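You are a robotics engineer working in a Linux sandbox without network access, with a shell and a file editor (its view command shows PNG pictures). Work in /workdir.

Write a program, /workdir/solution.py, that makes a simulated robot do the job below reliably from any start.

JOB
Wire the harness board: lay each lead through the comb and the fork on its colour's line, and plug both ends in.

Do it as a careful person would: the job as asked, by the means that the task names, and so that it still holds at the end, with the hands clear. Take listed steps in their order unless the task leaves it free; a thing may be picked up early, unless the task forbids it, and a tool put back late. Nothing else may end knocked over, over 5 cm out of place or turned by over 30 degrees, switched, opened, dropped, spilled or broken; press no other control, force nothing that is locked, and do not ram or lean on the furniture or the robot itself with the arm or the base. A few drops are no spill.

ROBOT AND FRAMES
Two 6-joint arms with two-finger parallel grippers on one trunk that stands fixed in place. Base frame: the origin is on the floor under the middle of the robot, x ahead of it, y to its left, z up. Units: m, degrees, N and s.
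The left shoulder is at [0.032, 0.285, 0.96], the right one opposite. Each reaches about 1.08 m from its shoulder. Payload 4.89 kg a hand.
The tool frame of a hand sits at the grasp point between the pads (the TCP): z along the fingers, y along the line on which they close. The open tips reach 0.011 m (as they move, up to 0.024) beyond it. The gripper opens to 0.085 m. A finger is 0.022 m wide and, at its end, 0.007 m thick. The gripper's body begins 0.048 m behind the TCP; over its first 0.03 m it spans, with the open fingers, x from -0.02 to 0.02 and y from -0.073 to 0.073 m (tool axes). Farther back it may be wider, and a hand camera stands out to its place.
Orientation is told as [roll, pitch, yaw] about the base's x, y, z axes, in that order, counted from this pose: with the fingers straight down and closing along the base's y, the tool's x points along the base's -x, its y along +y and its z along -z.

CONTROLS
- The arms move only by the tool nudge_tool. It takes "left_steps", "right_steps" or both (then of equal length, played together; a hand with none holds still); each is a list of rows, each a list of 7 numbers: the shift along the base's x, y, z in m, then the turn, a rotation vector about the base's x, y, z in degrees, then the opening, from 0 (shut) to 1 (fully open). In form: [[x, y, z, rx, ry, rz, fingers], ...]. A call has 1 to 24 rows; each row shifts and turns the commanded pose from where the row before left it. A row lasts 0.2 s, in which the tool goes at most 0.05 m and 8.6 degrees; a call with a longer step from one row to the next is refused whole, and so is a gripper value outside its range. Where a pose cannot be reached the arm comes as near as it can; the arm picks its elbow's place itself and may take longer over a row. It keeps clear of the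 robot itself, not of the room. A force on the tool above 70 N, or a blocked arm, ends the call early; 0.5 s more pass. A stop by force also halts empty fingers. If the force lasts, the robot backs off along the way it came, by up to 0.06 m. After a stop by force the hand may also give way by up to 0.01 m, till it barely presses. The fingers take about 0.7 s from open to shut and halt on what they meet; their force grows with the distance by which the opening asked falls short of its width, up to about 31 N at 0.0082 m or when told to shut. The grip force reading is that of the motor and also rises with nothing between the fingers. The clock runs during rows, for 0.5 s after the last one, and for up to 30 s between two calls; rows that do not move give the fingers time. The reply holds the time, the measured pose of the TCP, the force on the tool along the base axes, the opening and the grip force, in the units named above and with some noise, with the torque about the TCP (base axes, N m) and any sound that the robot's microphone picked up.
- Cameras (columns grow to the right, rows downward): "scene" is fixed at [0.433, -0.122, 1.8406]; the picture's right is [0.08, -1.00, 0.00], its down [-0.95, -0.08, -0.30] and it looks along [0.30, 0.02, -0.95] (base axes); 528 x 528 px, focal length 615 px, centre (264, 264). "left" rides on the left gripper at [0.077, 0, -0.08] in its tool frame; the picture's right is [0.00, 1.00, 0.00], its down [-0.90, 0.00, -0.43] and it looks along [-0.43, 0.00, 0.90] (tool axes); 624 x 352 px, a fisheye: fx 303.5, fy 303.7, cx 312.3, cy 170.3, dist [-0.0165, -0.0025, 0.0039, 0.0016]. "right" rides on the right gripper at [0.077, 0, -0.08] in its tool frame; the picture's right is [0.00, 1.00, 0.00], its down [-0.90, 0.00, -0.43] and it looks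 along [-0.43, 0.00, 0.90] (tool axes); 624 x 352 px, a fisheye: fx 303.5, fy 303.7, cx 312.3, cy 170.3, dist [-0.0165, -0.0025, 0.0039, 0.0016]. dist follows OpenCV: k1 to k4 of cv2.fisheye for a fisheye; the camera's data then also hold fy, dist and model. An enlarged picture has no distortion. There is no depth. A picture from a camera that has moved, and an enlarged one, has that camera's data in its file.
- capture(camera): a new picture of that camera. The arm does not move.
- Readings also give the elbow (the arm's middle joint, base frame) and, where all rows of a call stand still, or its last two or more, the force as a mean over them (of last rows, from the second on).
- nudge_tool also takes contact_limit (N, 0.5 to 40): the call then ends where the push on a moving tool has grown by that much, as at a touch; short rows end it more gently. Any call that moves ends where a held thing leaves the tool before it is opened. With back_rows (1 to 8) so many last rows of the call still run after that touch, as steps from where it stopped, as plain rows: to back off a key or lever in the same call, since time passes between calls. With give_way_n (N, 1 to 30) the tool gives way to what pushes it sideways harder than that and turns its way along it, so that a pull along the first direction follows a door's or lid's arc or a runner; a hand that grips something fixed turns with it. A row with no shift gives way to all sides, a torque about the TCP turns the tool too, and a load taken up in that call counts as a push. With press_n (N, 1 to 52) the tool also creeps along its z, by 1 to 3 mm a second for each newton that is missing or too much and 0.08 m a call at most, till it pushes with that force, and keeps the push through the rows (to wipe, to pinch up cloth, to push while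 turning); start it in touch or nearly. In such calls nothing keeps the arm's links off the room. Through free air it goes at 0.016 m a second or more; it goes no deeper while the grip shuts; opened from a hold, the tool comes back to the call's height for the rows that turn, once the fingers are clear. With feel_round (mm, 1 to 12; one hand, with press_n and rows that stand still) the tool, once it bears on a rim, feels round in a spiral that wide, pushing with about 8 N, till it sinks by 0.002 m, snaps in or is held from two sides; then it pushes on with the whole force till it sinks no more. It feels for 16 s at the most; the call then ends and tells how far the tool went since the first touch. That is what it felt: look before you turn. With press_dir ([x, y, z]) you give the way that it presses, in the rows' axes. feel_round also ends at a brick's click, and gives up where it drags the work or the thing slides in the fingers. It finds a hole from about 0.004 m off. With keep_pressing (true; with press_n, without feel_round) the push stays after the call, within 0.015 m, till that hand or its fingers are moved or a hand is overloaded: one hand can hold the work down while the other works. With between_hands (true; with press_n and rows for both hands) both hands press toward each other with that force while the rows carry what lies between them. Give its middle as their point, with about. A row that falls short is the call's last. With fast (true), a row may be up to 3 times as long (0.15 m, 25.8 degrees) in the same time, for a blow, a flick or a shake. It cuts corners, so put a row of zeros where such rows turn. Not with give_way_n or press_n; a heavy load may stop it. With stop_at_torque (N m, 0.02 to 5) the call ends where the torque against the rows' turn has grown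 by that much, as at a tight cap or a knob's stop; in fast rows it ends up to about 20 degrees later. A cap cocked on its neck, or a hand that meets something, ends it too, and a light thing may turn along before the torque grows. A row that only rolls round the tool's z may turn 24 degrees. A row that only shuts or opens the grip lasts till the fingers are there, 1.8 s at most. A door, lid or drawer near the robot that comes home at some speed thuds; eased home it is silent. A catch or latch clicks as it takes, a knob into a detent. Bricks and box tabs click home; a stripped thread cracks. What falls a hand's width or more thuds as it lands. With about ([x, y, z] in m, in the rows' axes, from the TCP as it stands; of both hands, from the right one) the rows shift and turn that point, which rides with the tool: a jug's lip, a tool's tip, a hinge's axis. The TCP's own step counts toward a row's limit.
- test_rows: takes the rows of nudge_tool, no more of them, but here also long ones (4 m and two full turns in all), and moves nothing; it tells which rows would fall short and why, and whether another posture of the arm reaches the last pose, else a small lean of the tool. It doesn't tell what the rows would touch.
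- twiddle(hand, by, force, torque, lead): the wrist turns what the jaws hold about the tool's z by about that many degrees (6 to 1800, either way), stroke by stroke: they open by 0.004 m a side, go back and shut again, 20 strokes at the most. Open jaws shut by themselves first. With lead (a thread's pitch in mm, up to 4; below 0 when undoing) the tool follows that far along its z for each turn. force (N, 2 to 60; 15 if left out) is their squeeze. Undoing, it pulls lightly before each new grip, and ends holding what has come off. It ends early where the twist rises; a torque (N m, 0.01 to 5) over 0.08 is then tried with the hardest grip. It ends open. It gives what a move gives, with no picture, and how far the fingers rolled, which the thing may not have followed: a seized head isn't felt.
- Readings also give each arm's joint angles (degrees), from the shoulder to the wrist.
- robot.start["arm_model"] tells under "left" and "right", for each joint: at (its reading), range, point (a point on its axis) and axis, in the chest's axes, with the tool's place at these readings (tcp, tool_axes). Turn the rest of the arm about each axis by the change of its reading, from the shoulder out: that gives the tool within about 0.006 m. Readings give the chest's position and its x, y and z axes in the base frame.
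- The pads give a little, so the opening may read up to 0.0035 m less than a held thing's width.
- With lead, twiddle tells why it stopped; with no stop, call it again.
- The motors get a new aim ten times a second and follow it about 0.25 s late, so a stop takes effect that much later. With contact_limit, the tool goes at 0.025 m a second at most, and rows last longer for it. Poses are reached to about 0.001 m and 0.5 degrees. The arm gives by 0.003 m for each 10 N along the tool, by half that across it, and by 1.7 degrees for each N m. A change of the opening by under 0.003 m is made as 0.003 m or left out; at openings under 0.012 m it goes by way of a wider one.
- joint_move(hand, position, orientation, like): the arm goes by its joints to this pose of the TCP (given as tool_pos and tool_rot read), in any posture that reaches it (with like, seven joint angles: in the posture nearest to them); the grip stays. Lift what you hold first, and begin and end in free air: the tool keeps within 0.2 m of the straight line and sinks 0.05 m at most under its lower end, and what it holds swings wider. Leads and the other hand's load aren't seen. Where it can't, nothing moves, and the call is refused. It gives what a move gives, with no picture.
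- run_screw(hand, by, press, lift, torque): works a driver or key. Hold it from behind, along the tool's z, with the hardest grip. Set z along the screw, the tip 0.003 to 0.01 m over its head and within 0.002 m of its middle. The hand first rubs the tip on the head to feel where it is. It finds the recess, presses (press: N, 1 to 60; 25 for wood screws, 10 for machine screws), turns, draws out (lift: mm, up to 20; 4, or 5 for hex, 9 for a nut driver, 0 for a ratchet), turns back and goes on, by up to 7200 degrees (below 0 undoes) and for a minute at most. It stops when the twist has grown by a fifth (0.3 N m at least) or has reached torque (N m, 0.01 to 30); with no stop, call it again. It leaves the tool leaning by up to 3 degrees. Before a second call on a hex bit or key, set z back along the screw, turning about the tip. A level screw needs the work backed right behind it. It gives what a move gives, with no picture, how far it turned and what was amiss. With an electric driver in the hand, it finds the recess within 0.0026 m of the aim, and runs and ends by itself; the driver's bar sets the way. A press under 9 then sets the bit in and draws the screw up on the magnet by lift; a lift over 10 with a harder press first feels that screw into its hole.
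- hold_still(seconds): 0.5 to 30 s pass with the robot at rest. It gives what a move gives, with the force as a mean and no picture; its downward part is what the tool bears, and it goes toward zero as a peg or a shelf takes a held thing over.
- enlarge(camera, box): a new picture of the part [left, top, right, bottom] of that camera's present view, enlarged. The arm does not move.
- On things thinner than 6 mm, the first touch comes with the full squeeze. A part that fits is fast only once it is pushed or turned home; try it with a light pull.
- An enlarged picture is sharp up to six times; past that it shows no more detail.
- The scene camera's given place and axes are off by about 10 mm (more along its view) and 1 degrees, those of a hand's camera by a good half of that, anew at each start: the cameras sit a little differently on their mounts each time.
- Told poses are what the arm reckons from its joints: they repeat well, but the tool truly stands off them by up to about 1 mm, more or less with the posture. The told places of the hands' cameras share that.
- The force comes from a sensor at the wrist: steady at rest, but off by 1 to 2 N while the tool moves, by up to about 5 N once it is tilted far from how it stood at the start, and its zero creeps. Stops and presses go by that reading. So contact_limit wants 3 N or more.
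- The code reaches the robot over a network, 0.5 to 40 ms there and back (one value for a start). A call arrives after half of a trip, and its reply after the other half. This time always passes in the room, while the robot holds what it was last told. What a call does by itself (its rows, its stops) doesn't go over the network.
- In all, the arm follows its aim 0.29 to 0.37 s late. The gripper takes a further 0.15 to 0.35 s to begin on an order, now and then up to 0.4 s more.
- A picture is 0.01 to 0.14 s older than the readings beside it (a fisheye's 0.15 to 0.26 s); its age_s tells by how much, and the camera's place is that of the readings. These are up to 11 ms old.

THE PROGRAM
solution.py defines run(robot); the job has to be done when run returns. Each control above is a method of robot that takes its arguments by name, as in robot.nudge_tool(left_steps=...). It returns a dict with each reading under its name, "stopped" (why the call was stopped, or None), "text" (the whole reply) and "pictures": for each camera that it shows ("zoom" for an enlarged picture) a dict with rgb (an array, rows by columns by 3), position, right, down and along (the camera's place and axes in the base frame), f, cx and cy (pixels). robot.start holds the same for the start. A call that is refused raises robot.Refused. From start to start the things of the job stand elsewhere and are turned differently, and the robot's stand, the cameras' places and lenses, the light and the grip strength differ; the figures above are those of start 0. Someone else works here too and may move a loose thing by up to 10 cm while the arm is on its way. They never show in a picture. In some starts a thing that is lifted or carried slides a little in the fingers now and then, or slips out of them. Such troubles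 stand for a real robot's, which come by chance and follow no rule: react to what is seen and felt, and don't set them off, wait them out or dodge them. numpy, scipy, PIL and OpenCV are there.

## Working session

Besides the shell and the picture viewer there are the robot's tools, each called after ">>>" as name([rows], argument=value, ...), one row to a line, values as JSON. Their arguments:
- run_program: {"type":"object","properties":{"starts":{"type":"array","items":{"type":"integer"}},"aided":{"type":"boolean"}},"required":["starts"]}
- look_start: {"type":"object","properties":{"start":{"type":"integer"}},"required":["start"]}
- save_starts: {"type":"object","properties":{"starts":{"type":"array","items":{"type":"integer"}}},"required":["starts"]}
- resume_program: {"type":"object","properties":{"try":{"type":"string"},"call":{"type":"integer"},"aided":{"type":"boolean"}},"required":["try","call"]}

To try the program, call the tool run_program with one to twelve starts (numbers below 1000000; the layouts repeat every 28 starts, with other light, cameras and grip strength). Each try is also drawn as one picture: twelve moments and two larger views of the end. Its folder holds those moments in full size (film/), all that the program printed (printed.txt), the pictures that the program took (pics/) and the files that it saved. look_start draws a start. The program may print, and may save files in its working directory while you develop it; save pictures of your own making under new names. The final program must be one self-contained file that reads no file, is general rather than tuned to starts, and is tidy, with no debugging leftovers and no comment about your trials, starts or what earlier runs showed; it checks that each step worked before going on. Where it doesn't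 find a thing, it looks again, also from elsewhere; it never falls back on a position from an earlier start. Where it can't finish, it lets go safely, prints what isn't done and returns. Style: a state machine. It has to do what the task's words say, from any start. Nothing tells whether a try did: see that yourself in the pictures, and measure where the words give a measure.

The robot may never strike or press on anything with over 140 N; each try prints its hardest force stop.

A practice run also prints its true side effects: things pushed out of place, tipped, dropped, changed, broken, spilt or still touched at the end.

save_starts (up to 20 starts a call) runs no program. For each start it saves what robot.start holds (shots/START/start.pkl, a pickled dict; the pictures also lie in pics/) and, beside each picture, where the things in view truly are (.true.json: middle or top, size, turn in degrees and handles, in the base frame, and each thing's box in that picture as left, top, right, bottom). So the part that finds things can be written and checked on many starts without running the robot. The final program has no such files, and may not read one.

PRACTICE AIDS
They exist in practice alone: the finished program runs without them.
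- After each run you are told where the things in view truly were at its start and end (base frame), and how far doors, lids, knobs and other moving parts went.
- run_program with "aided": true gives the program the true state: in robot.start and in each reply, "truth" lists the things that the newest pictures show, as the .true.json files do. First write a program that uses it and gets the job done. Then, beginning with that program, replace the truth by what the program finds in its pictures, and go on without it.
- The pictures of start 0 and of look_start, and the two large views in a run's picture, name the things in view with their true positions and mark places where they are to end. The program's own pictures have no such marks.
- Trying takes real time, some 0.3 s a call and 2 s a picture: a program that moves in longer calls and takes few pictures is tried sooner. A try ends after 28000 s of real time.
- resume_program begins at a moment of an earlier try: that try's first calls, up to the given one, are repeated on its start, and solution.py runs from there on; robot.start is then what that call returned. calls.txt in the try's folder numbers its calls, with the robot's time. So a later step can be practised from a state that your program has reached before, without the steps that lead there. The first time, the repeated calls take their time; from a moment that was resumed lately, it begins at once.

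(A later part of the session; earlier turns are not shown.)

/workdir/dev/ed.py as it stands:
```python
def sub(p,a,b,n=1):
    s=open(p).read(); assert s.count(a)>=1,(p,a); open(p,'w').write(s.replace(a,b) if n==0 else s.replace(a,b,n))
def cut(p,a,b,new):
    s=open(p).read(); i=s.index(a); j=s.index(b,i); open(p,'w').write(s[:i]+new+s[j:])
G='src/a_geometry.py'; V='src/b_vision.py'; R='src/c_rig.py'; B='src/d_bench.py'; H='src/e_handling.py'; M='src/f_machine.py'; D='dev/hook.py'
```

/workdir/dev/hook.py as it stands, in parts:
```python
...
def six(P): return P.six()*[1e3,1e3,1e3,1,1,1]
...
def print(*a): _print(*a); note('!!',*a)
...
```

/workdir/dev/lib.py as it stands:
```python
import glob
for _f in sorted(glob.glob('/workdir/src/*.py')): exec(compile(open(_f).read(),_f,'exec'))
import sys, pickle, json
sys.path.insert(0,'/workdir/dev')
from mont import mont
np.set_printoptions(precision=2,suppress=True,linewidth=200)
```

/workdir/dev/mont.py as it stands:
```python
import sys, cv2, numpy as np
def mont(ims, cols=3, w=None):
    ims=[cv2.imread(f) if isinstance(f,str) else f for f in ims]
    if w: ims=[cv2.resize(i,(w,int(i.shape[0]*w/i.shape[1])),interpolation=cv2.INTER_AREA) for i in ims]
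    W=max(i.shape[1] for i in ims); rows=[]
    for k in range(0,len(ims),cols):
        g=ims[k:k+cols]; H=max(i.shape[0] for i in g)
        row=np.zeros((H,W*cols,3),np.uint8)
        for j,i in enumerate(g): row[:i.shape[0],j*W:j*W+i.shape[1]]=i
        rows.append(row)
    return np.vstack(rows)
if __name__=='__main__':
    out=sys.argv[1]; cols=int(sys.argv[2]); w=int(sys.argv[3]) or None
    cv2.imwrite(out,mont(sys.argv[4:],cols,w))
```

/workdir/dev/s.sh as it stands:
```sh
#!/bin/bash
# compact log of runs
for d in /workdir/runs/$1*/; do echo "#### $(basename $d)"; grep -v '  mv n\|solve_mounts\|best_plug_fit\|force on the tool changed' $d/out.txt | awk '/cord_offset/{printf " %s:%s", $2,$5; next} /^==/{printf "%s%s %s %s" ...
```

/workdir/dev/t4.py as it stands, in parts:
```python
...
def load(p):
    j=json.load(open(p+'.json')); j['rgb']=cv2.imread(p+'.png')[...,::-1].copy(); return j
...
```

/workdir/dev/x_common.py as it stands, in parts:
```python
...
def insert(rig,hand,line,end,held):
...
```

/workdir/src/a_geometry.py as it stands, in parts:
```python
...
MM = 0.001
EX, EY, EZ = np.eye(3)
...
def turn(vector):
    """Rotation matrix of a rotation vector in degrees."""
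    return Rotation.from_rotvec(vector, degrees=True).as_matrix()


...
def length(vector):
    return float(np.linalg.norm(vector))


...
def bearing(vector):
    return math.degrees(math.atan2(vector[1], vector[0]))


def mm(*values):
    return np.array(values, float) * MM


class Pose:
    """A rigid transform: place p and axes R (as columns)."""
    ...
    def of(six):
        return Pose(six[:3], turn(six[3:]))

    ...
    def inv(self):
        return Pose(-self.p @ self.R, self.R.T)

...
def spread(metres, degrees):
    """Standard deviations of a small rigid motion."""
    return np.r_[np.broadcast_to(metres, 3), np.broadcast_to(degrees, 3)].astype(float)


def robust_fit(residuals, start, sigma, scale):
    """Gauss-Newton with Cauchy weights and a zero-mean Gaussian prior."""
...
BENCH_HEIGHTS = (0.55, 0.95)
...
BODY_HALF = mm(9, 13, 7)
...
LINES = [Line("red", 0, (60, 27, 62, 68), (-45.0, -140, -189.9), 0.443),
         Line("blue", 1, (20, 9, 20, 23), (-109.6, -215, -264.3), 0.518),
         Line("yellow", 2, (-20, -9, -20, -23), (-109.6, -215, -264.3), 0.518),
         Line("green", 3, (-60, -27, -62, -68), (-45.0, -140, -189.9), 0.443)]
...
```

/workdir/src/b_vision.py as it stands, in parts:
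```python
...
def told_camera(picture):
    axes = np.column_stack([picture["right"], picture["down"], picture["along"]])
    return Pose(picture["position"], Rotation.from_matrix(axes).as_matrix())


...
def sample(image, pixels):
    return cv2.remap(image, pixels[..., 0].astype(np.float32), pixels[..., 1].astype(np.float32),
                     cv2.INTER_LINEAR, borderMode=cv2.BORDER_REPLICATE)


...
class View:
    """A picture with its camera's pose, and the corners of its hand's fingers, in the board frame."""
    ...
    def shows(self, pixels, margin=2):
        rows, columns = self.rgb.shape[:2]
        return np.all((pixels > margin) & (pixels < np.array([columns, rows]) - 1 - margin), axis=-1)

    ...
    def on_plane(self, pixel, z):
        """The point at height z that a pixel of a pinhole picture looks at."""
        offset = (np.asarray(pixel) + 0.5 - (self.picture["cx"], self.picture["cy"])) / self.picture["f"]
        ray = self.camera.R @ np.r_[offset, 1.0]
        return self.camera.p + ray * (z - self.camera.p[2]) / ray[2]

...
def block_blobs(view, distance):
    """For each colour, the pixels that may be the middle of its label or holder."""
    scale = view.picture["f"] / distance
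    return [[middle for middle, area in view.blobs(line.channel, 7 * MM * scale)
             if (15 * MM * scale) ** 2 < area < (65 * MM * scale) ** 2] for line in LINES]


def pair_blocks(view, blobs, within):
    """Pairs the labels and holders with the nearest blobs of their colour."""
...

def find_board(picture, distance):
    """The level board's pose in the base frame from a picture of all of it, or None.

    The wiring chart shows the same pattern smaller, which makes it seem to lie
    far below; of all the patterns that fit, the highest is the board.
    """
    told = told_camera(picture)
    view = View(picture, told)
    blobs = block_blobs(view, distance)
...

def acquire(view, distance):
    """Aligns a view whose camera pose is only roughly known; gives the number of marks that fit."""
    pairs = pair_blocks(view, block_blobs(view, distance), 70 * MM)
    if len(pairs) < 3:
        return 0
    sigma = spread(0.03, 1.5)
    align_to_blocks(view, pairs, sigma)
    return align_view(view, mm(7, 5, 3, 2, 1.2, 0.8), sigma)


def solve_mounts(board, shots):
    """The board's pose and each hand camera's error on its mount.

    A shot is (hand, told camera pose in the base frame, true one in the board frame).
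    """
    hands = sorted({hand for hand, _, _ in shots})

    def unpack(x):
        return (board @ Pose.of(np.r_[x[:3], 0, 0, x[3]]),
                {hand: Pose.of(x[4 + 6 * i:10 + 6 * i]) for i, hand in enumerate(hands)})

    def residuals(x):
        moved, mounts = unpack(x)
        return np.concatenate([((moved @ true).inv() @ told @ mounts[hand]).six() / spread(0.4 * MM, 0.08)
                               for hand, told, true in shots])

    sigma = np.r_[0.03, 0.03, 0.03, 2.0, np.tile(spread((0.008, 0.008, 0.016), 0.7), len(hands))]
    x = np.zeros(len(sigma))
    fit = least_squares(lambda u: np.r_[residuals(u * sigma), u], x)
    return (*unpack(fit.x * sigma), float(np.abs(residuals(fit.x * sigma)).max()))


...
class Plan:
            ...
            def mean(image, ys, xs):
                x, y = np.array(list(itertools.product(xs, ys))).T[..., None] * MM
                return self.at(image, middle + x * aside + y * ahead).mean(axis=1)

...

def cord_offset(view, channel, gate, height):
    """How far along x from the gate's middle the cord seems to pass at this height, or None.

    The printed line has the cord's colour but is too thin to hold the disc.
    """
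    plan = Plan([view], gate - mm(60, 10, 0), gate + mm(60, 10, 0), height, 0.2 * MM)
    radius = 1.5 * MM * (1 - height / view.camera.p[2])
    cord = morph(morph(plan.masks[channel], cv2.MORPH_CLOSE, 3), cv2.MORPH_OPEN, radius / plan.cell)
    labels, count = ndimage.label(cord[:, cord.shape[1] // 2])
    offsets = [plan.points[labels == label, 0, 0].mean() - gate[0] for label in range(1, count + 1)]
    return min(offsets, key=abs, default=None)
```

View /workdir/view/a.png

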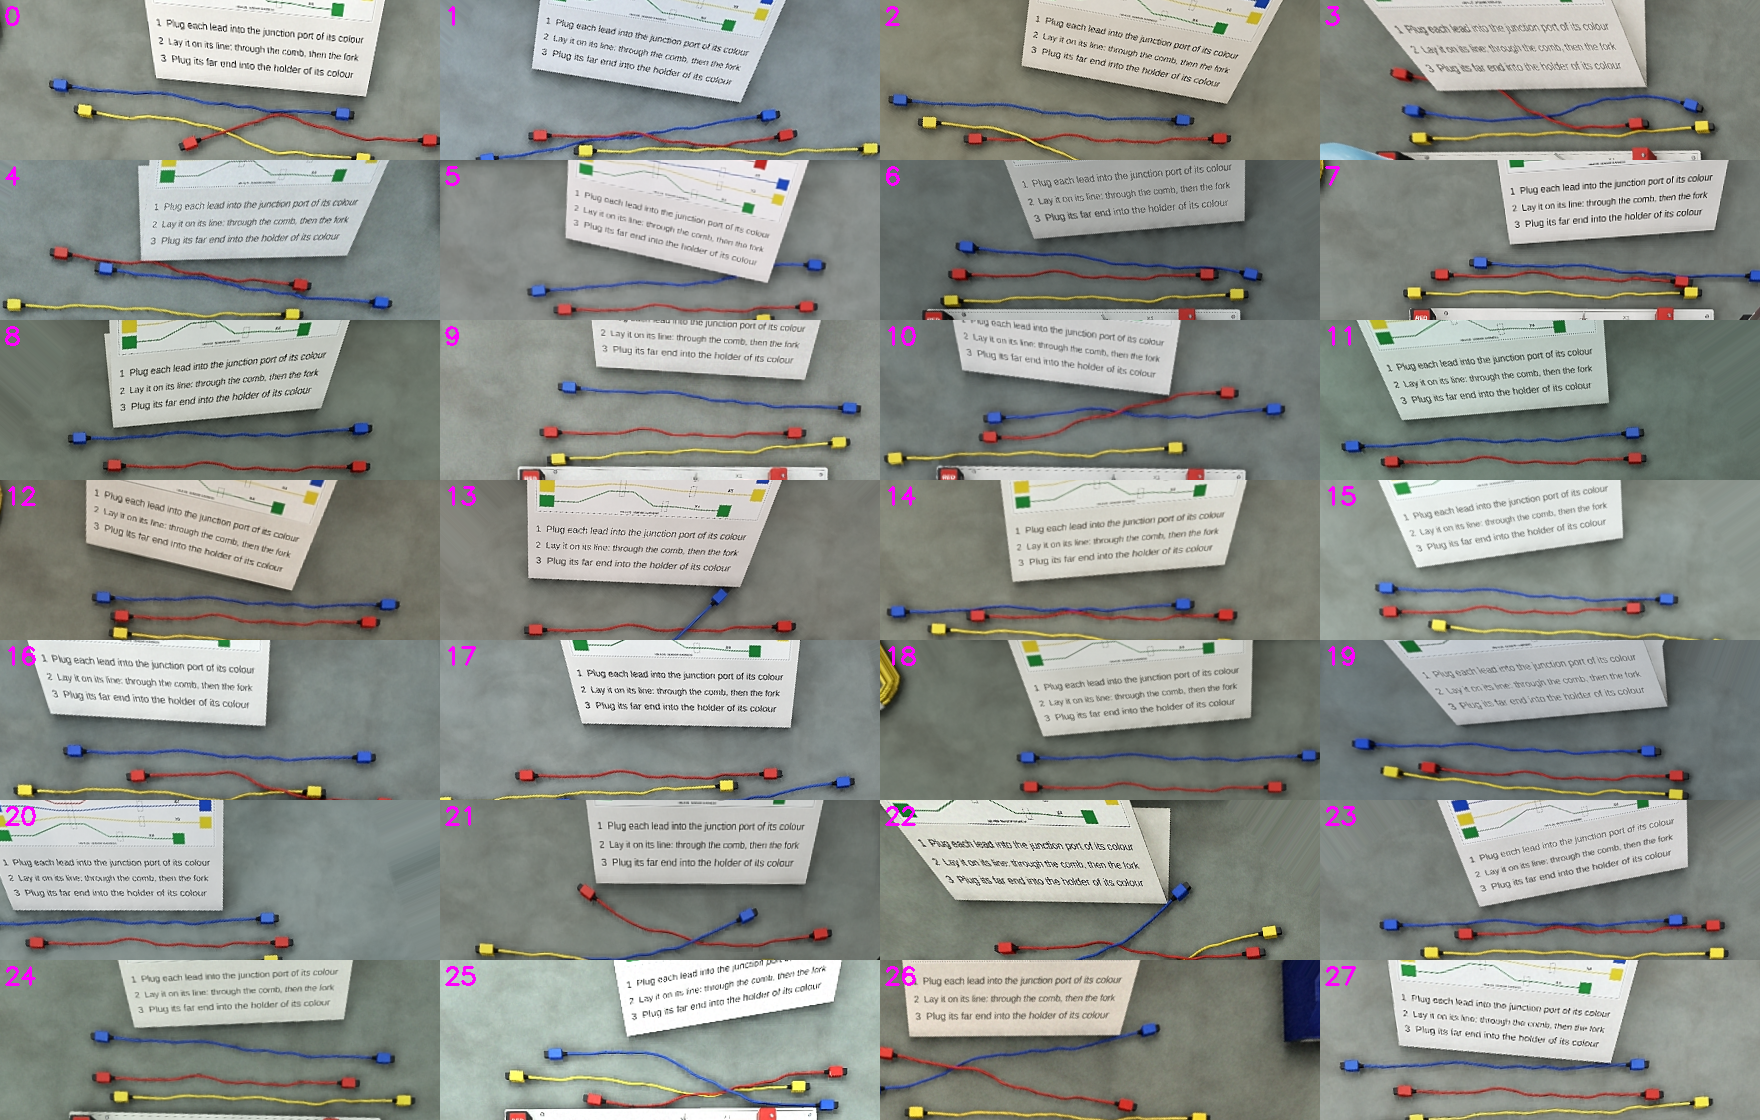

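```bash
cd /workdir && bash dev/s.sh 017_start3; bash dev/s.sh 017_start5; ls runs/017_start3/log | grep v | tr '\n' ' '; grep -n "relocate\|best_plug" runs/017_start3/out.txt | tail -20;  grep -n "relocate\|best_plug" runs/017_start5/out.txt | tail -20
```

```text
#### 017_start3
 | n0 t0 find_board | n2 t3 calibrate
n14 t16 survey | n21 t20 look green | n24 t25 relocate | n31 t38 look green | n34 t42 grasp | n38 t49 carry | n42 t57 plug_junction | n49 t66 lay_comb n52:-2.8 n54:-2.5 | n54 t71 lay_fork n56:2.9 n58:-2.4 n60:0.4 | n60 t76 lay_slack n63:3.2 n63:0.0 n65:3.7 n65:0.4 | n65 t82 plug_holder
n72 t92 survey | n79 t95 look red | n82 t101 relocate | n89 t114 look red
!! red: the lead has moved
 | n91 t118 recover
n97 t123 survey | n104 t127 look yellow | n107 t132 relocate
!! yellow: a plug lies where it cannot be taken
 | n107 t132 recover
n113 t138 survey | n120 t141 look yellow | n123 t146 relocate
!! yellow: a plug lies where it cannot be taken
 | n123 t146 recover
ABORT

#### 017_start5
 | n0 t0 find_board | n2 t2 calibrate
n14 t16 survey | n21 t20 look green | n24 t25 grasp | n28 t33 carry | n32 t41 plug_junction | n39 t51 lay_comb n42:-4.3 n44:0.6 n46:-3.1 | n46 t57 lay_fork n48:3.9 n50:-4.9 n52:0.7 | n52 t63 lay_slack n55:2.5 n55:2.4 n57:3.1 n57:1.6 | n57 t69 plug_holder
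n64 t79 survey | n71 t83 look yellow | n74 t88 grasp | n78 t96 carry | n82 t105 plug_junction | n89 t115 lay_comb n92:-1.3 n94:0.2 | n94 t120 lay_fork n96:-4.5 n98:-1.5 | n98 t124 lay_slack n101:2.2 n101:3.3 n103:2.8 n103:6.0 | n103 t131 plug_holder
n110 t141 survey | n117 t144 look red | n120 t149 grasp | n124 t157 carry | n128 t165 plug_junction | n135 t175 lay_comb n138:13.2 n140:1.5 n142:2.1 | n142 t182 lay_fork n144:-7.4 n146:1.7 n148:-4.4 | n148 t188 lay_slack n151:-2.5 n151:-0.7 n153:-2.0 n153:-5.7 | n153 t194 plug_holder
n160 t204 survey | n167 t208 look blue | n170 t213 relocate | n177 t227 look blue
!! blue: the lead has moved
 | n180 t231 recover
n186 t236 survey | n193 t240 look blue | n196 t246 relocate | n203 t259 look blue | n206 t262 relocate | n213 t276 look blue | n216 t279 grasp | n220 t287 carry | n224 t296 plug_junction | n231 t306 lay_comb n234:16.8 n236:-2.1
     n237  | pop
 n238:14.2 n241:11.9 n243:10.4 n245:9.7 n247:9.2 n249:8.5 n251:6.4 n253:6.5 n255:6.3
!! blue: the cord does not drop into the comb
 | n255 t327 lay_comb n258:6.1 n260:6.2 n262:6.1 n264:6.3 n266:6.8 n268:7.4 n270:8.3 n272:8.1 n274:8.3 n276:8.4
!! blue: the cord does not drop into the comb
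 | n276 t344 recover
ABORT

v004.pkl v005.pkl v007.pkl v008.pkl v010.pkl v011.pkl v013.pkl v014.pkl v016.pkl v017.pkl v018.pkl v019.pkl v020.pkl v021.pkl v023.pkl v024.pkl v033.pkl v034.pkl v039.pkl v040.pkl v043.pkl v050.pkl v052.pkl v054.pkl v056.pkl v058.pkl v060.pkl v063.pkl v065.pkl v066.pkl v074.pkl v075.pkl v076.pkl v077.pkl v078.pkl v079.pkl v081.pkl v082.pkl v091.pkl v099.pkl v100.pkl v101.pkl v102.pkl v103.pkl v104.pkl v106.pkl v107.pkl v115.pkl v116.pkl v117.pkl v118.pkl v119.pkl v120.pkl v122.pkl v123.pkl 17:     best_plug_fit n23 [-104.   172.    -4.4   -0.6    0.1   -0.7] share 0.90
18:     best_plug_fit n24 [-114.9 -315.6   -4.7    0.8   -1.6  178.5] share 0.91
19:== n24 t25 relocate green
31:     best_plug_fit n33 [-115.  -321.6   -4.2    1.    -1.6  179. ] share 0.92
32:     best_plug_fit n34 [-129.2  163.8   -4.2   -0.7   -0.2    1.5] share 0.91
39:     best_plug_fit n39 [  0.    4.1 -18.6  -0.2   0.    0.1] share 0.95
40:     best_plug_fit n40 [ -0.    3.6 -18.7  -0.4  -0.1  -0.5] share 0.93
44:     best_plug_fit n43 [ -0.1   3.7 -18.4  -0.3   0.2   0.2] share 0.95
53:     best_plug_fit n50 [  0.2   3.7 -18.9  -0.4   0.   -0.4] share 0.93
74:     best_plug_fit n66 [  0.3   3.7 -18.4  -0.5   0.   -0.2] share 0.80
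87:     best_plug_fit n81 [254.  285.2  -3.7  -1.4   0.3 -10.1] share 1.00
88:     best_plug_fit n82 [ 151.1 -180.4   -5.1   -2.     0.9 -176.2] share 1.00
89:== n82 t101 relocate red
100:     best_plug_fit n91 [ 152.2 -159.7   -5.    -1.1    0.8 -177.9] share 0.96
114:     best_plug_fit n106 [105.3 248.1  -4.1  -0.5   0.7   2.7] share 0.90
115:     best_plug_fit n107 [ 144.3 -312.5   -4.7    0.3    1.5 -177.7] share 0.90
116:== n107 t132 relocate yellow
130:     best_plug_fit n122 [105.5 248.3  -4.7  -0.4   0.5   2.7] share 0.91
131:     best_plug_fit n123 [ 144.7 -312.9   -5.7    0.2    1.7 -177.8] share 0.90
132:== n123 t146 relocate yellow
153:     best_plug_fit n136 [ -1.1   2.3 -21.9   6.9   0.8  -0.1] share 0.93
176:     best_plug_fit n154 [ -1.1   1.5 -21.9   7.7   0.5   0.1] share 0.96
189:     best_plug_fit n169 [202.3 274.3  -4.   -0.6   0.7   4.9] share 0.98
190:     best_plug_fit n170 [ 250.9 -285.9   -3.4    0.5   -9.3  178.3] share 1.00
191:== n170 t213 relocate blue
203:     best_plug_fit n179 [202.5 273.4  -4.6  -0.7   0.7   4.5] share 1.00
204:     best_plug_fit n180 [ 214.8 -284.8   -4.1   -0.    -5.8  167.8] share 1.00
218:     best_plug_fit n195 [202.7 273.4  -4.1  -0.6   0.7   4.5] share 0.98
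219:     best_plug_fit n196 [ 215.3 -285.1   -4.3    1.3   -5.9  167.6] share 1.00
220:== n196 t246 relocate blue
232:     best_plug_fit n205 [202.3 273.3  -4.4  -0.6   0.7   4.5] share 0.99
233:     best_plug_fit n206 [ 182.6 -273.2   -4.3   -0.8   -5.2  147.4] share 1.00
234:== n206 t262 relocate blue
246:     best_plug_fit n215 [ 185.2 -273.6   -4.2   -0.8   -1.9  149.2] share 0.90
247:     best_plug_fit n216 [160.2 270.5  -3.8  -0.9  -0.7   4.3] share 0.91
254:     best_plug_fit n221 [  0.9   4.2 -19.7   0.1  -0.2  -0.2] share 0.91
255:     best_plug_fit n222 [ -1.2   4.8 -19.1  -0.5  -0.2   0.2] share 0.92
259:     best_plug_fit n225 [  0.9   4.3 -19.6  -3.9  -0.   -0.1] share 0.88
268:     best_plug_fit n232 [ -0.8   3.8 -18.1  -1.6  -0.3   0. ] share 0.77
295:     best_plug_fit n256 [ -1.1   4.7 -19.1  -0.5  -0.2   0. ] share 0.89
```

```bash
cd /workdir && python3 - <<'EOF'
import sys; sys.path.insert(0,'/workdir/dev')
from lib import *
ims=[]
for d,ns in (('017_start3',(74,75,81,100)),('017_start5',(164,163,170,180,196,206,215))):
    for n in ns:
        name,(pic,cam,f),tools=pickle.load(open(f'/workdir/runs/{d}/log/v{n:03d}.pkl','rb'))
        im=pic['rgb'][...,::-1].copy(); im=cv2.resize(im,(528,528)); cv2.putText(im,d[-1]+':'+str(n),(4,40),0,1.2,(255,0,255),3); ims.append(im)
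cv2.imwrite('/workdir/view/a.png',mont(ims,4,None))
EOF
```

```text
(no output)
```

View /workdir/view/a.png

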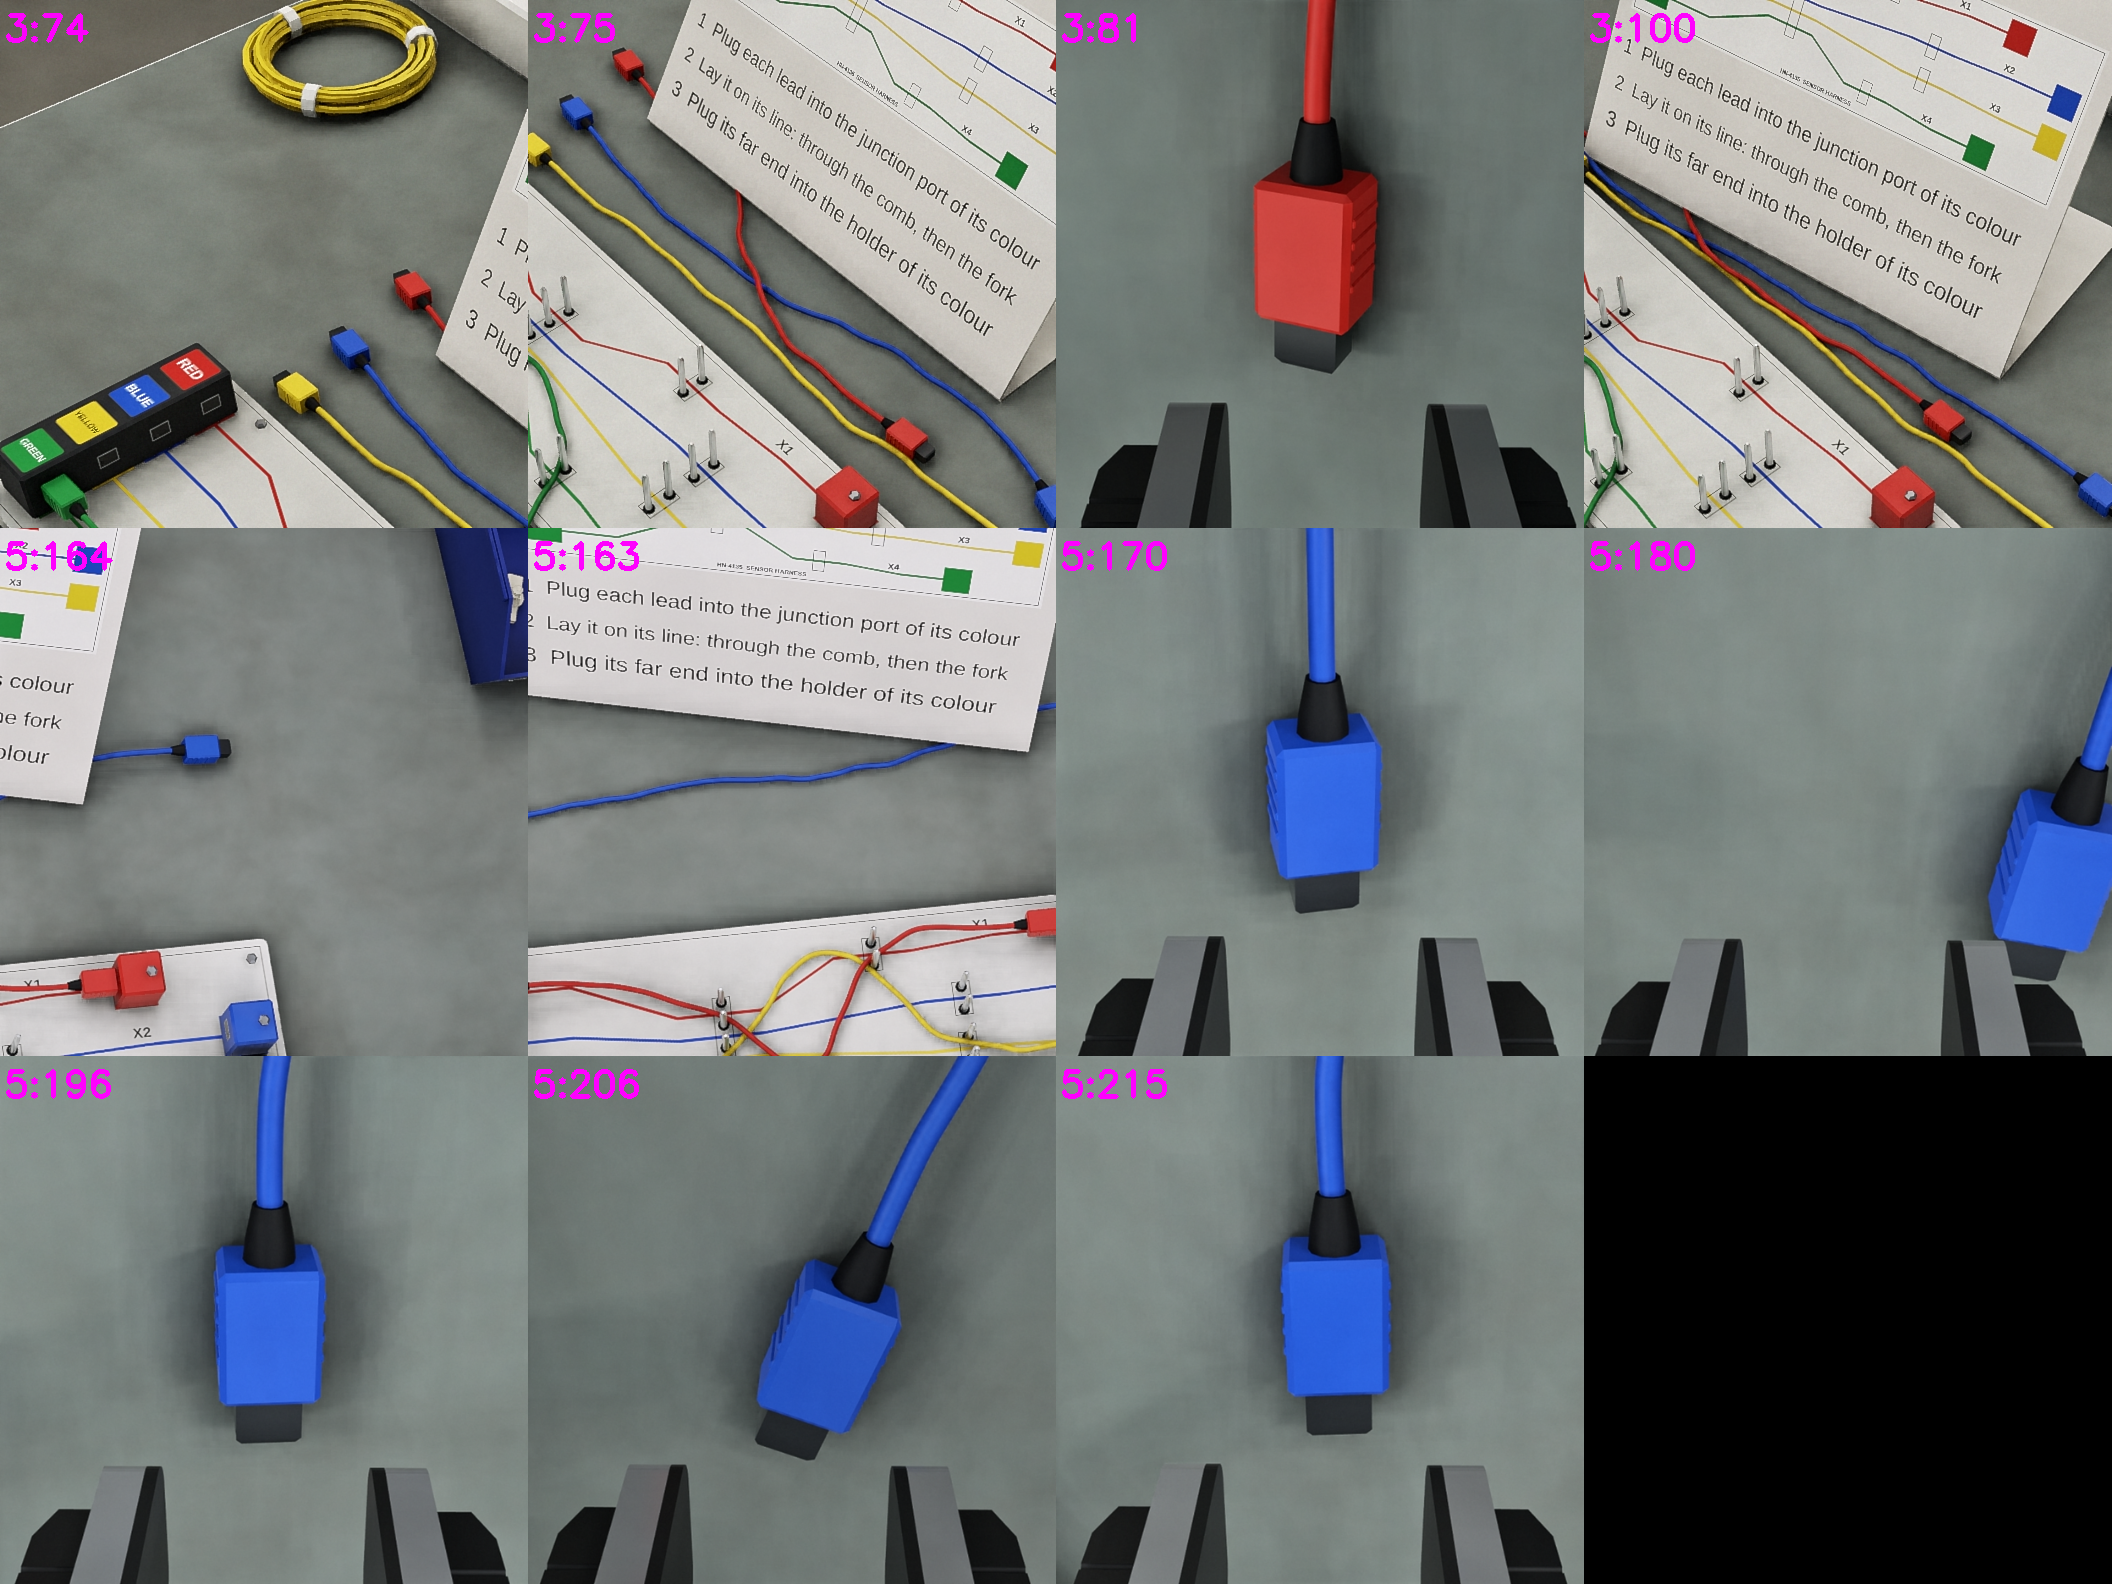

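```bash
cd /workdir && bash dev/s.sh 017_start13; grep -v "solve_mounts" runs/017_start13/out.txt | awk '/^== /{p=($4=="relocate"||$4=="look"||$4=="recover"||$4=="survey")} p' | cut -c1-220 | tail -90
```

```text
#### 017_start13
 | n0 t0 find_board | n2 t3 calibrate
n14 t16 survey | n21 t20 look green | n24 t24 relocate
     n29 stopped in row 6 (right hand): the held thing left the tool; the commanded pose is now the | None
 | n31 t37 look green | n34 t40 relocate | n41 t53 look green | n44 t56 grasp | n48 t64 carry | n52 t72 plug_junction | n59 t81 lay_comb n62:-3.2 n64:-2.7 | n64 t86 lay_fork n66:4.7 n68:-5.2 n70:0.9 | n70 t92 lay_slack n73:2.8 n73:2.2 n75:3.5 n75:2.2 | n75 t97 plug_holder
n82 t107 survey | n89 t110 look yellow | n92 t115 relocate
!! yellow: the fingers have missed a plug
 | n95 t122 recover
     n96 stopped in row 1 (left hand): the held thing left the tool; the commanded pose is now the  | None

n101 t128 survey | n108 t131 look blue | n111 t137 relocate
     n115 stopped in row 5 (right hand): the held thing left the tool; the commanded pose is now the | None

!! blue: a plug has slipped out of the fingers
 | n115 t146 recover
n121 t151 survey | n128 t155 look yellow | n131 t160 relocate | n138 t173 look yellow
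!! yellow: the lead has moved
 | n140 t177 recover
ABORT

     n26 stopped in row 6 (right hand): the force on the tool changed by as much as was asked; the  | None
       mv n26 r [-107.7 -225.6   22.6] err [ 0.4 -0.5  2.1] F [-0.  -0.1  0.5] gap 32.1
       mv n27 r [-107.8 -225.5   23.3] err [-0.1  0.1  0.7] F [-0. -1.  2.] gap 25.9
       mv n28 r [-137.9 -208.4   37.4] err [-0.1 -0.4 -0.8] F [-0.3  0.1 -0.6] gap 25.9
     n29 stopped in row 6 (right hand): the held thing left the tool; the commanded pose is now the | None
       mv n29 r [-137.4 -207.2   26. ] err [0.5 0.8 5.3] F [-0.2 -0.1  0.7] gap 0.0
       mv n30 r [-137.5 -207.2   26.1] err [-0.1  0.   0.1] F [-0.3 -0.2  0.2] gap 24.0
       mv n31 r [-137.9 -207.5   84.7] err [-0.4 -0.3 -0.3] F [-0.  -0.1 -0.7] gap 24.0
== n31 t37 look green
       mv n32 l [-111.9  262.5   80.8] err [-0.3 -0.6  0.2] F [-0.1 -0.6  0.5] gap 24.8 r [-133.8 -206.6   84.3] err [-0.   0.2  1.3] F [-0.1 -0.1 -0.5] gap 24.0
     best_plug_fit n33 [-111.5  271.6   -4.4   -0.8   -0.2    1.9] share 0.93
     best_plug_fit n34 [-132.9 -215.5   -4.2   -1.4   -1.9  176.8] share 0.92
== n34 t40 relocate green
       mv n35 l [-111.4  272.3   38.1] err [ 0.1  0.1 -0.7] F [-0.1 -0.3  0.3] gap 32.1
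     n36 stopped in row 6 (left hand): the force on the tool changed by as much as was asked; the c | None
       mv n36 l [-111.5  272.3   22.8] err [-0.   0.3  2. ] F [-0.2  0.1  1.2] gap 32.1
       mv n37 l [-111.6  272.2   23.6] err [-0.1 -0.1  0.8] F [-0.3 -0.2  2.2] gap 25.9
       mv n38 l [-128.1  260.2   37.4] err [-0.3  0.2 -0.8] F [ 0.1 -0.   0.4] gap 25.9
     n39 stopped in row 6 (left hand): the force on the tool changed by as much as was asked; the c | None
       mv n39 l [-127.8  260.3   23.5] err [0.1 0.3 2.8] F [-0.  -0.4  0.9] gap 25.9
       mv n40 l [-127.8  260.3   23.5] err [0. 0. 0.] F [-0.3 -0.4  0.2] gap 50.0
       mv n41 l [-127.9  260.3   85.4] err [-0.1 -0.   0.4] F [-0.4 -0.2 -0.4] gap 50.0
== n41 t53 look green
       mv n42 r [-133.1 -216.    79.7] err [-0.2 -0.5 -1.1] F [-0.2  0.2 -0.2] gap 24.0 l [-128.1  259.7   80.2] err [-0.4 -0.3 -0.3] F [ 0.2 -0.6 -0. ] gap 24.8
     best_plug_fit n43 [-133.4 -224.8   -4.6   -0.1   -1.8  176.4] share 0.90
     best_plug_fit n44 [-127.7  260.4   -4.5   -0.8   -0.2    2.8] share 0.93
== n82 t107 survey green
       mv n83 l [-398.4  499.9  297.9] err [-0.1  0.  -0.3] F [-0.4 -0.6  0.1] gap 26.7 r [-398.8 -499.6  297.1] err [ 0.2  0.5 -1.1] F [ 0.6  0.2 -0.2] gap 26.7
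   bench {'red': ([[165, 244, 90], [165, -246, -90]], np.float64(1.0)), 'blue': ([[81, 402, 105], [227, -121, -45]], np.float64(0.3)), 'yellow': ([[106, 262, 90], [122, -305, -87]], np.float64(0.0))}
== n89 t110 look yellow
       mv n90 l [104.6 261.8  79.8] err [-1.3 -0.1 -0.2] F [-0.4 -0.5 -0.1] gap 26.7 r [ 121.4 -305.    79.8] err [-0.1 -0.2 -0.2] F [-0.1  0.5 -0.1] gap 26.7
     best_plug_fit n91 [105.2 262.2  -2.    1.4 -11.6  -1. ] share 1.00
     best_plug_fit n92 [ 121.3 -302.    -4.9    0.1    1.3 -178.2] share 0.90
== n92 t115 relocate yellow
       mv n93 l [109.8 260.4  42.3] err [ 0.5 -0.6  0.4] F [-0.1 -0.6  0.3] gap 32.1
       mv n94 l [109.6 261.5  23.7] err [ 0.3  0.1 -0.2] F [-0.4 -0.5  0.3] gap 31.6
       mv n95 l [109.5 260.5  26.5] err [-0.1 -1.   2.8] F [-0.3 -2.2  5.5] gap 0.0
!! yellow: the fingers have missed a plug
== n95 t122 recover yellow
     n96 stopped in row 1 (left hand): the held thing left the tool; the commanded pose is now the  | None
       mv n96 l [109.4 261.   35.1] err [-0.1  0.8 -3.4] F [-0.3  0.  -0.1] gap 0.0
       mv n97 l [109.4 260.9  35.2] err [-0.  -0.1  0.1] F [-0.  -0.1  0.1] gap 24.8
       mv n98 l [108.7 260.   84.8] err [-0.7 -0.2 -0.2] F [-0.2 -0.1 -0.5] gap 24.8
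       mv n99 r [ 121.7 -305.1   91.6] err [ 0.1 -0.1 -0.2] F [-0.1  0.3 -0.5] gap 26.7
       mv n100 r [ 121.8 -305.    91.8] err [0.1 0.1 0.2] F [-0.1  0.3 -0.5] gap 26.7
       mv n101 r [ 121.5 -305.1  117.2] err [-0.3 -0.2  0.4] F [ 0.1  0.8 -0.6] gap 26.7
== n101 t128 survey yellow
       mv n102 l [-397.3  499.3  297.5] err [ 1.  -0.6 -0.7] F [-0.3 -0.3 -0. ] gap 24.8 r [-399.1 -500.1  297.4] err [-0.1  0.  -0.8] F [ 0.1  0.6 -0.3] gap 26.7
   bench {'red': ([[165, 245, 90], [165, -246, -90]], np.float64(1.0)), 'blue': ([[82, 402, 105], [227, -121, -45]], np.float64(0.0)), 'yellow': ([[105, 272, 87], [121, -295, -87]], np.float64(0.0))}
== n108 t131 look blue
       mv n109 l [ 81.6 402.2  79.5] err [-0.1  0.7 -0.5] F [-0.3 -0.2 -0. ] gap 24.8 r [ 203.9 -128.7   77. ] err [-0.8 -1.   0.3] F [ 0.7  0.3 -0.6] gap 26.7
     best_plug_fit n110 [ 82.5 401.4  -3.9  -0.7  -0.3  16.5] share 0.93
     best_plug_fit n111 [ 225.5 -118.2   -4.9   -1.6    2.2 -135.4] share 1.00
== n111 t137 relocate blue
       mv n112 r [ 214.9 -130.8   37.4] err [-0.2 -0.2  0.6] F [ 0.3  0.4 -0.3] gap 32.1
     n113 stopped in row 7 (right hand): the force on the tool changed by as much as was asked; the  | None
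       mv n113 r [ 219.6 -126.9   22.5] err [ 0.3 -1.3  2.5] F [0.5 0.1 0.4] gap 32.1
       mv n114 r [ 218.6 -127.3   22.9] err [-1.  -0.4  0.4] F [ 0.4 -0.   2.5] gap 25.9
     n115 stopped in row 5 (right hand): the held thing left the tool; the commanded pose is now the | None
       mv n115 r [ 166.4 -128.8   43.3] err [100.8  -4.8  -5.3] F [ 0.6  0.3 -0.6] gap 0.0
!! blue: a plug has slipped out of the fingers
== n115 t146 recover blue
       mv n116 l [ 82.  403.   91.8] err [-0.   0.3  0. ] F [-0.6 -0.4 -0.4] gap 24.8
       mv n117 l [ 82.  403.   91.7] err [ 0.   0.  -0.1] F [-0.6 -0.6 -0.5] gap 24.8
       mv n118 l [ 82.  403.  116.7] err [-0.1  0.   0. ] F [-0.  -0.5 -0. ] gap 24.8
       mv n119 r [ 163.  -131.    54.3] err [ 0.  -0.2 -0.7] F [ 0.5  0.3 -0.3] gap 0.0
       mv n120 r [ 163.  -130.8   54.7] err [0.  0.2 0.4] F [ 0.7  0.4 -0.5] gap 24.8
       mv n121 r [ 156.  -135.2   85.2] err [0.  0.3 0.2] F [ 0.6  0.7 -0.5] gap 24.8
== n121 t151 survey blue
       mv n122 l [-398.1  498.9  297.6] err [ 0.2 -1.  -0.6] F [-0.  -0.3 -0.1] gap 24.8 r [-399.5 -499.7  297.3] err [-0.5  0.4 -0.9] F [ 0.1  0.3 -0.6] gap 24.8
   bench {'red': ([[165, 245, 90], [165, -246, -90]], np.float64(1.0)), 'blue': ([[82, 402, 108], [225, -126, -48]], np.float64(0.0)), 'yellow': ([[105, 272, 87], [121, -295, -87]], np.float64(0.0))}
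== n128 t155 look yellow
       mv n129 l [106.  272.   80.2] err [0.8 0.2 0.2] F [-0.3 -0.5 -0. ] gap 24.8 r [ 121.6 -296.    81.1] err [ 0.7 -1.   1.1] F [-0.5  0.2 -0.4] gap 24.8
     best_plug_fit n130 [104.3 271.4  -3.8  -0.6   0.1  -0.1] share 0.93
     best_plug_fit n131 [ 120.8 -292.3   -4.9    0.1    1.2 -178.3] share 0.89
== n131 t160 relocate yellow
       mv n132 l [111.  271.8  39.5] err [-0.4 -0.1  0.1] F [-0.1 -0.2  0.7] gap 32.1
       mv n133 l [112. 272.  23.] err [0.6 0.3 1.6] F [-1.5 -0.3  3.5] gap 32.1
       mv n134 l [112.2 272.1  23.7] err [0.2 0.1 0.7] F [-1.3 -0.1  4.2] gap 25.9
       mv n135 l [ 88.5 224.2  47.9] err [-0.4  0.2 -2.3] F [-0.1  0.  -0. ] gap 25.9
     n136 stopped in row 6 (left hand): the force on the tool changed by as much as was asked; the c | None
       mv n136 l [ 89.4 223.7  36.1] err [ 0.5 -0.3  3.4] F [-0.8  0.3  1.1] gap 25.9
       mv n137 l [ 89.4 223.7  36. ] err [ 0.   0.  -0.1] F [-0.6  0.   0.3] gap 38.1
       mv n138 l [ 89.1 223.7  84.3] err [-0.1 -0.  -0.7] F [-0.  -0.3 -0.7] gap 38.1
== n138 t173 look yellow
       mv n139 r [ 120.6 -292.5   79.8] err [-0.2 -0.2 -0.3] F [ 0.2  0.3 -0.5] gap 24.8 l [ 82.1 224.   94.5] err [0.3 0.7 0.9] F [-0.3  0.  -0.1] gap 24.8
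     best_plug_fit n140 [ 124.5 -333.8   -4.5    2.9    1.3 -171.4] share 1.00
!! yellow: the lead has moved
== n140 t177 recover yellow
ABORT
```

```bash
cd /workdir && cp -r src dev/src_017 && python3 - <<'EOF'
exec(open('dev/ed.py').read())
cut(V,'def find_board(picture, distance):','def acquire(view','')
cut(V,'def solve_mounts(','def solve_mounts(','')
sub(V,'def solve_mounts(','''def board_guesses(picture, distance):
    """Poses of the level board (base frame) that fit the coloured blocks in a picture, the likeliest first.

    The wiring chart shows the same pattern smaller, which makes it seem to lie far below any bench.
    """
    told = told_camera(picture)
    view = View(picture, told)
    blobs = block_blobs(view, distance)
    guesses = []
    for line in LINES:
        model = line.label - line.holder
        for label, holder in itertools.permutations(blobs[line.channel], 2):
            view.camera = told
            a, b = (view.on_plane(pixel, told.p[2] - 1.0) for pixel in (label, holder))
            R = turn((bearing(a - b) - bearing(model)) * EZ)
            rough = Pose(told.p + (a - told.p) * length(model[:2]) / length(a - b) - R @ line.label, R)
            view.camera = rough.inv() @ told
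            pairs = pair_blocks(view, blobs, 25 * MM) if BENCH_HEIGHTS[0] < rough.p[2] < BENCH_HEIGHTS[1] else []
            if len(pairs) < 6:
                continue
            points, pixels = map(np.array, zip(*pairs))

            def residuals(six):
                return (view.pixels(Pose.of(six)(points)) - pixels).ravel()

            x = robust_fit(residuals, np.zeros(6), spread(0.05, (0.001, 0.001, 5)), 2.0)
            guesses.append((np.sum(1 / (1 + (residuals(x) / 3) ** 2)), rough @ Pose.of(x)))
    return [board for _, board in sorted(guesses, key=lambda guess: -guess[0])]


def solve_mounts(''')
sub(V,'''def cord_offset(''','''def shows_seated(views, line, end):
    """Whether the views show this socket's plug, with its dark boot where it is when pushed home."""
    seat = line.seat(end)
    body = seat(np.array(list(itertools.product(mm(-4, 0, 4), mm(-9, -6, -3), BODY_HALF[2:]))))
    boot = seat(np.array([mm(0, y, 3.5) for y in (-18, -19, -20)]))
    view = next(view for view in views if view.shows(view.pixels(np.vstack([body, boot]))).all())
    on_body, on_boot = (sample(view.channels[line.channel], view.pixels(points)[None]).mean() for points in (body, boot))
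    coloured = sample(view.masks[line.channel].astype(np.float32), view.pixels(body)[None]).mean()
    return coloured > 0.8 and on_boot < 0.4 * on_body


def cord_offset(''')
EOF
cat > dev/t4.py <<'EOF'
import sys; sys.path.insert(0,'/workdir/dev')
from lib import *
def load(p):
    j=json.load(open(p+'.json')); j['rgb']=cv2.imread(p+'.png')[...,::-1].copy(); return j
pics=[(f,load(f[:-4])) for f in sorted(glob.glob('/workdir/runs/017*/pics/002_scene.png'))]
pics+=[(s,pickle.load(open(f'/workdir/shots/{s}/start.pkl','rb'))['pictures']['scene']) for s in range(30)]
for name,pic in pics:
    distance=(pic["position"][2]-np.mean(BENCH_HEIGHTS))/-pic["along"][2]
    gs=board_guesses(pic,distance)
    print(str(name)[14:25] or name,len(gs),[(b.six()[[0,1,2,5]].round(2).tolist(),acquire(View(pic,b.inv()@told_camera(pic)),distance)) for b in gs[:1]])
EOF
python3 dev/t4.py
```

```text
017_start0/ 4 [([0.78, -0.06, 0.76, -0.46], 415)]
017_start10 5 [([0.83, -0.0, 0.74, -0.68], 224)]
017_start13 5 [([0.76, -0.02, 0.77, 0.66], 418)]
017_start22 4 [([0.74, -0.01, 0.77, 1.17], 516)]
017_start3/ 6 [([0.82, -0.03, 0.75, 0.55], 403)]
017_start5/ 4 [([0.77, -0.05, 0.73, 0.44], 202)]
0 4 [([0.78, -0.06, 0.76, -0.52], 408)]
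1 3 [([0.78, -0.05, 0.75, 0.65], 336)]
2 4 [([0.78, -0.02, 0.75, 0.38], 425)]
3 0 []
4 4 [([0.8, 0.02, 0.73, 0.5], 359)]
5 4 [([0.77, -0.05, 0.73, 0.44], 194)]
6 5 [([0.82, 0.01, 0.76, 0.16], 370)]
7 3 [([0.84, -0.06, 0.73, -0.18], 414)]
8 4 [([0.77, -0.05, 0.75, -0.16], 399)]
9 4 [([0.83, -0.05, 0.75, -0.01], 311)]
10 5 [([0.83, -0.0, 0.74, -0.7], 219)]
11 4 [([0.78, -0.0, 0.74, 0.07], 374)]
12 4 [([0.77, -0.06, 0.76, -1.35], 238)]
13 5 [([0.76, -0.02, 0.77, 0.69], 394)]
14 4 [([0.78, -0.02, 0.76, 0.28], 251)]
15 4 [([0.8, -0.0, 0.74, 0.64], 273)]
16 4 [([0.79, 0.01, 0.78, 0.31], 329)]
17 3 [([0.79, 0.01, 0.74, 0.56], 400)]
18 4 [([0.76, -0.1, 0.75, 0.1], 277)]
19 4 [([0.78, -0.05, 0.76, -0.1], 443)]
20 4 [([0.77, 0.1, 0.75, 0.19], 358)]
21 4 [([0.78, 0.01, 0.75, -0.36], 304)]
22 4 [([0.74, -0.01, 0.77, 1.17], 521)]
23 4 [([0.78, -0.01, 0.76, -0.05], 364)]
24 4 [([0.82, -0.03, 0.75, -1.07], 270)]
25 4 [([0.83, -0.02, 0.75, 0.48], 393)]
26 4 [([0.78, 0.11, 0.75, -0.04], 322)]
27 4 [([0.79, 0.01, 0.76, -0.57], 311)]
28 2 [([0.78, -0.05, 0.76, -0.09], 258)]
29 4 [([0.79, -0.05, 0.76, -0.83], 384)]
```

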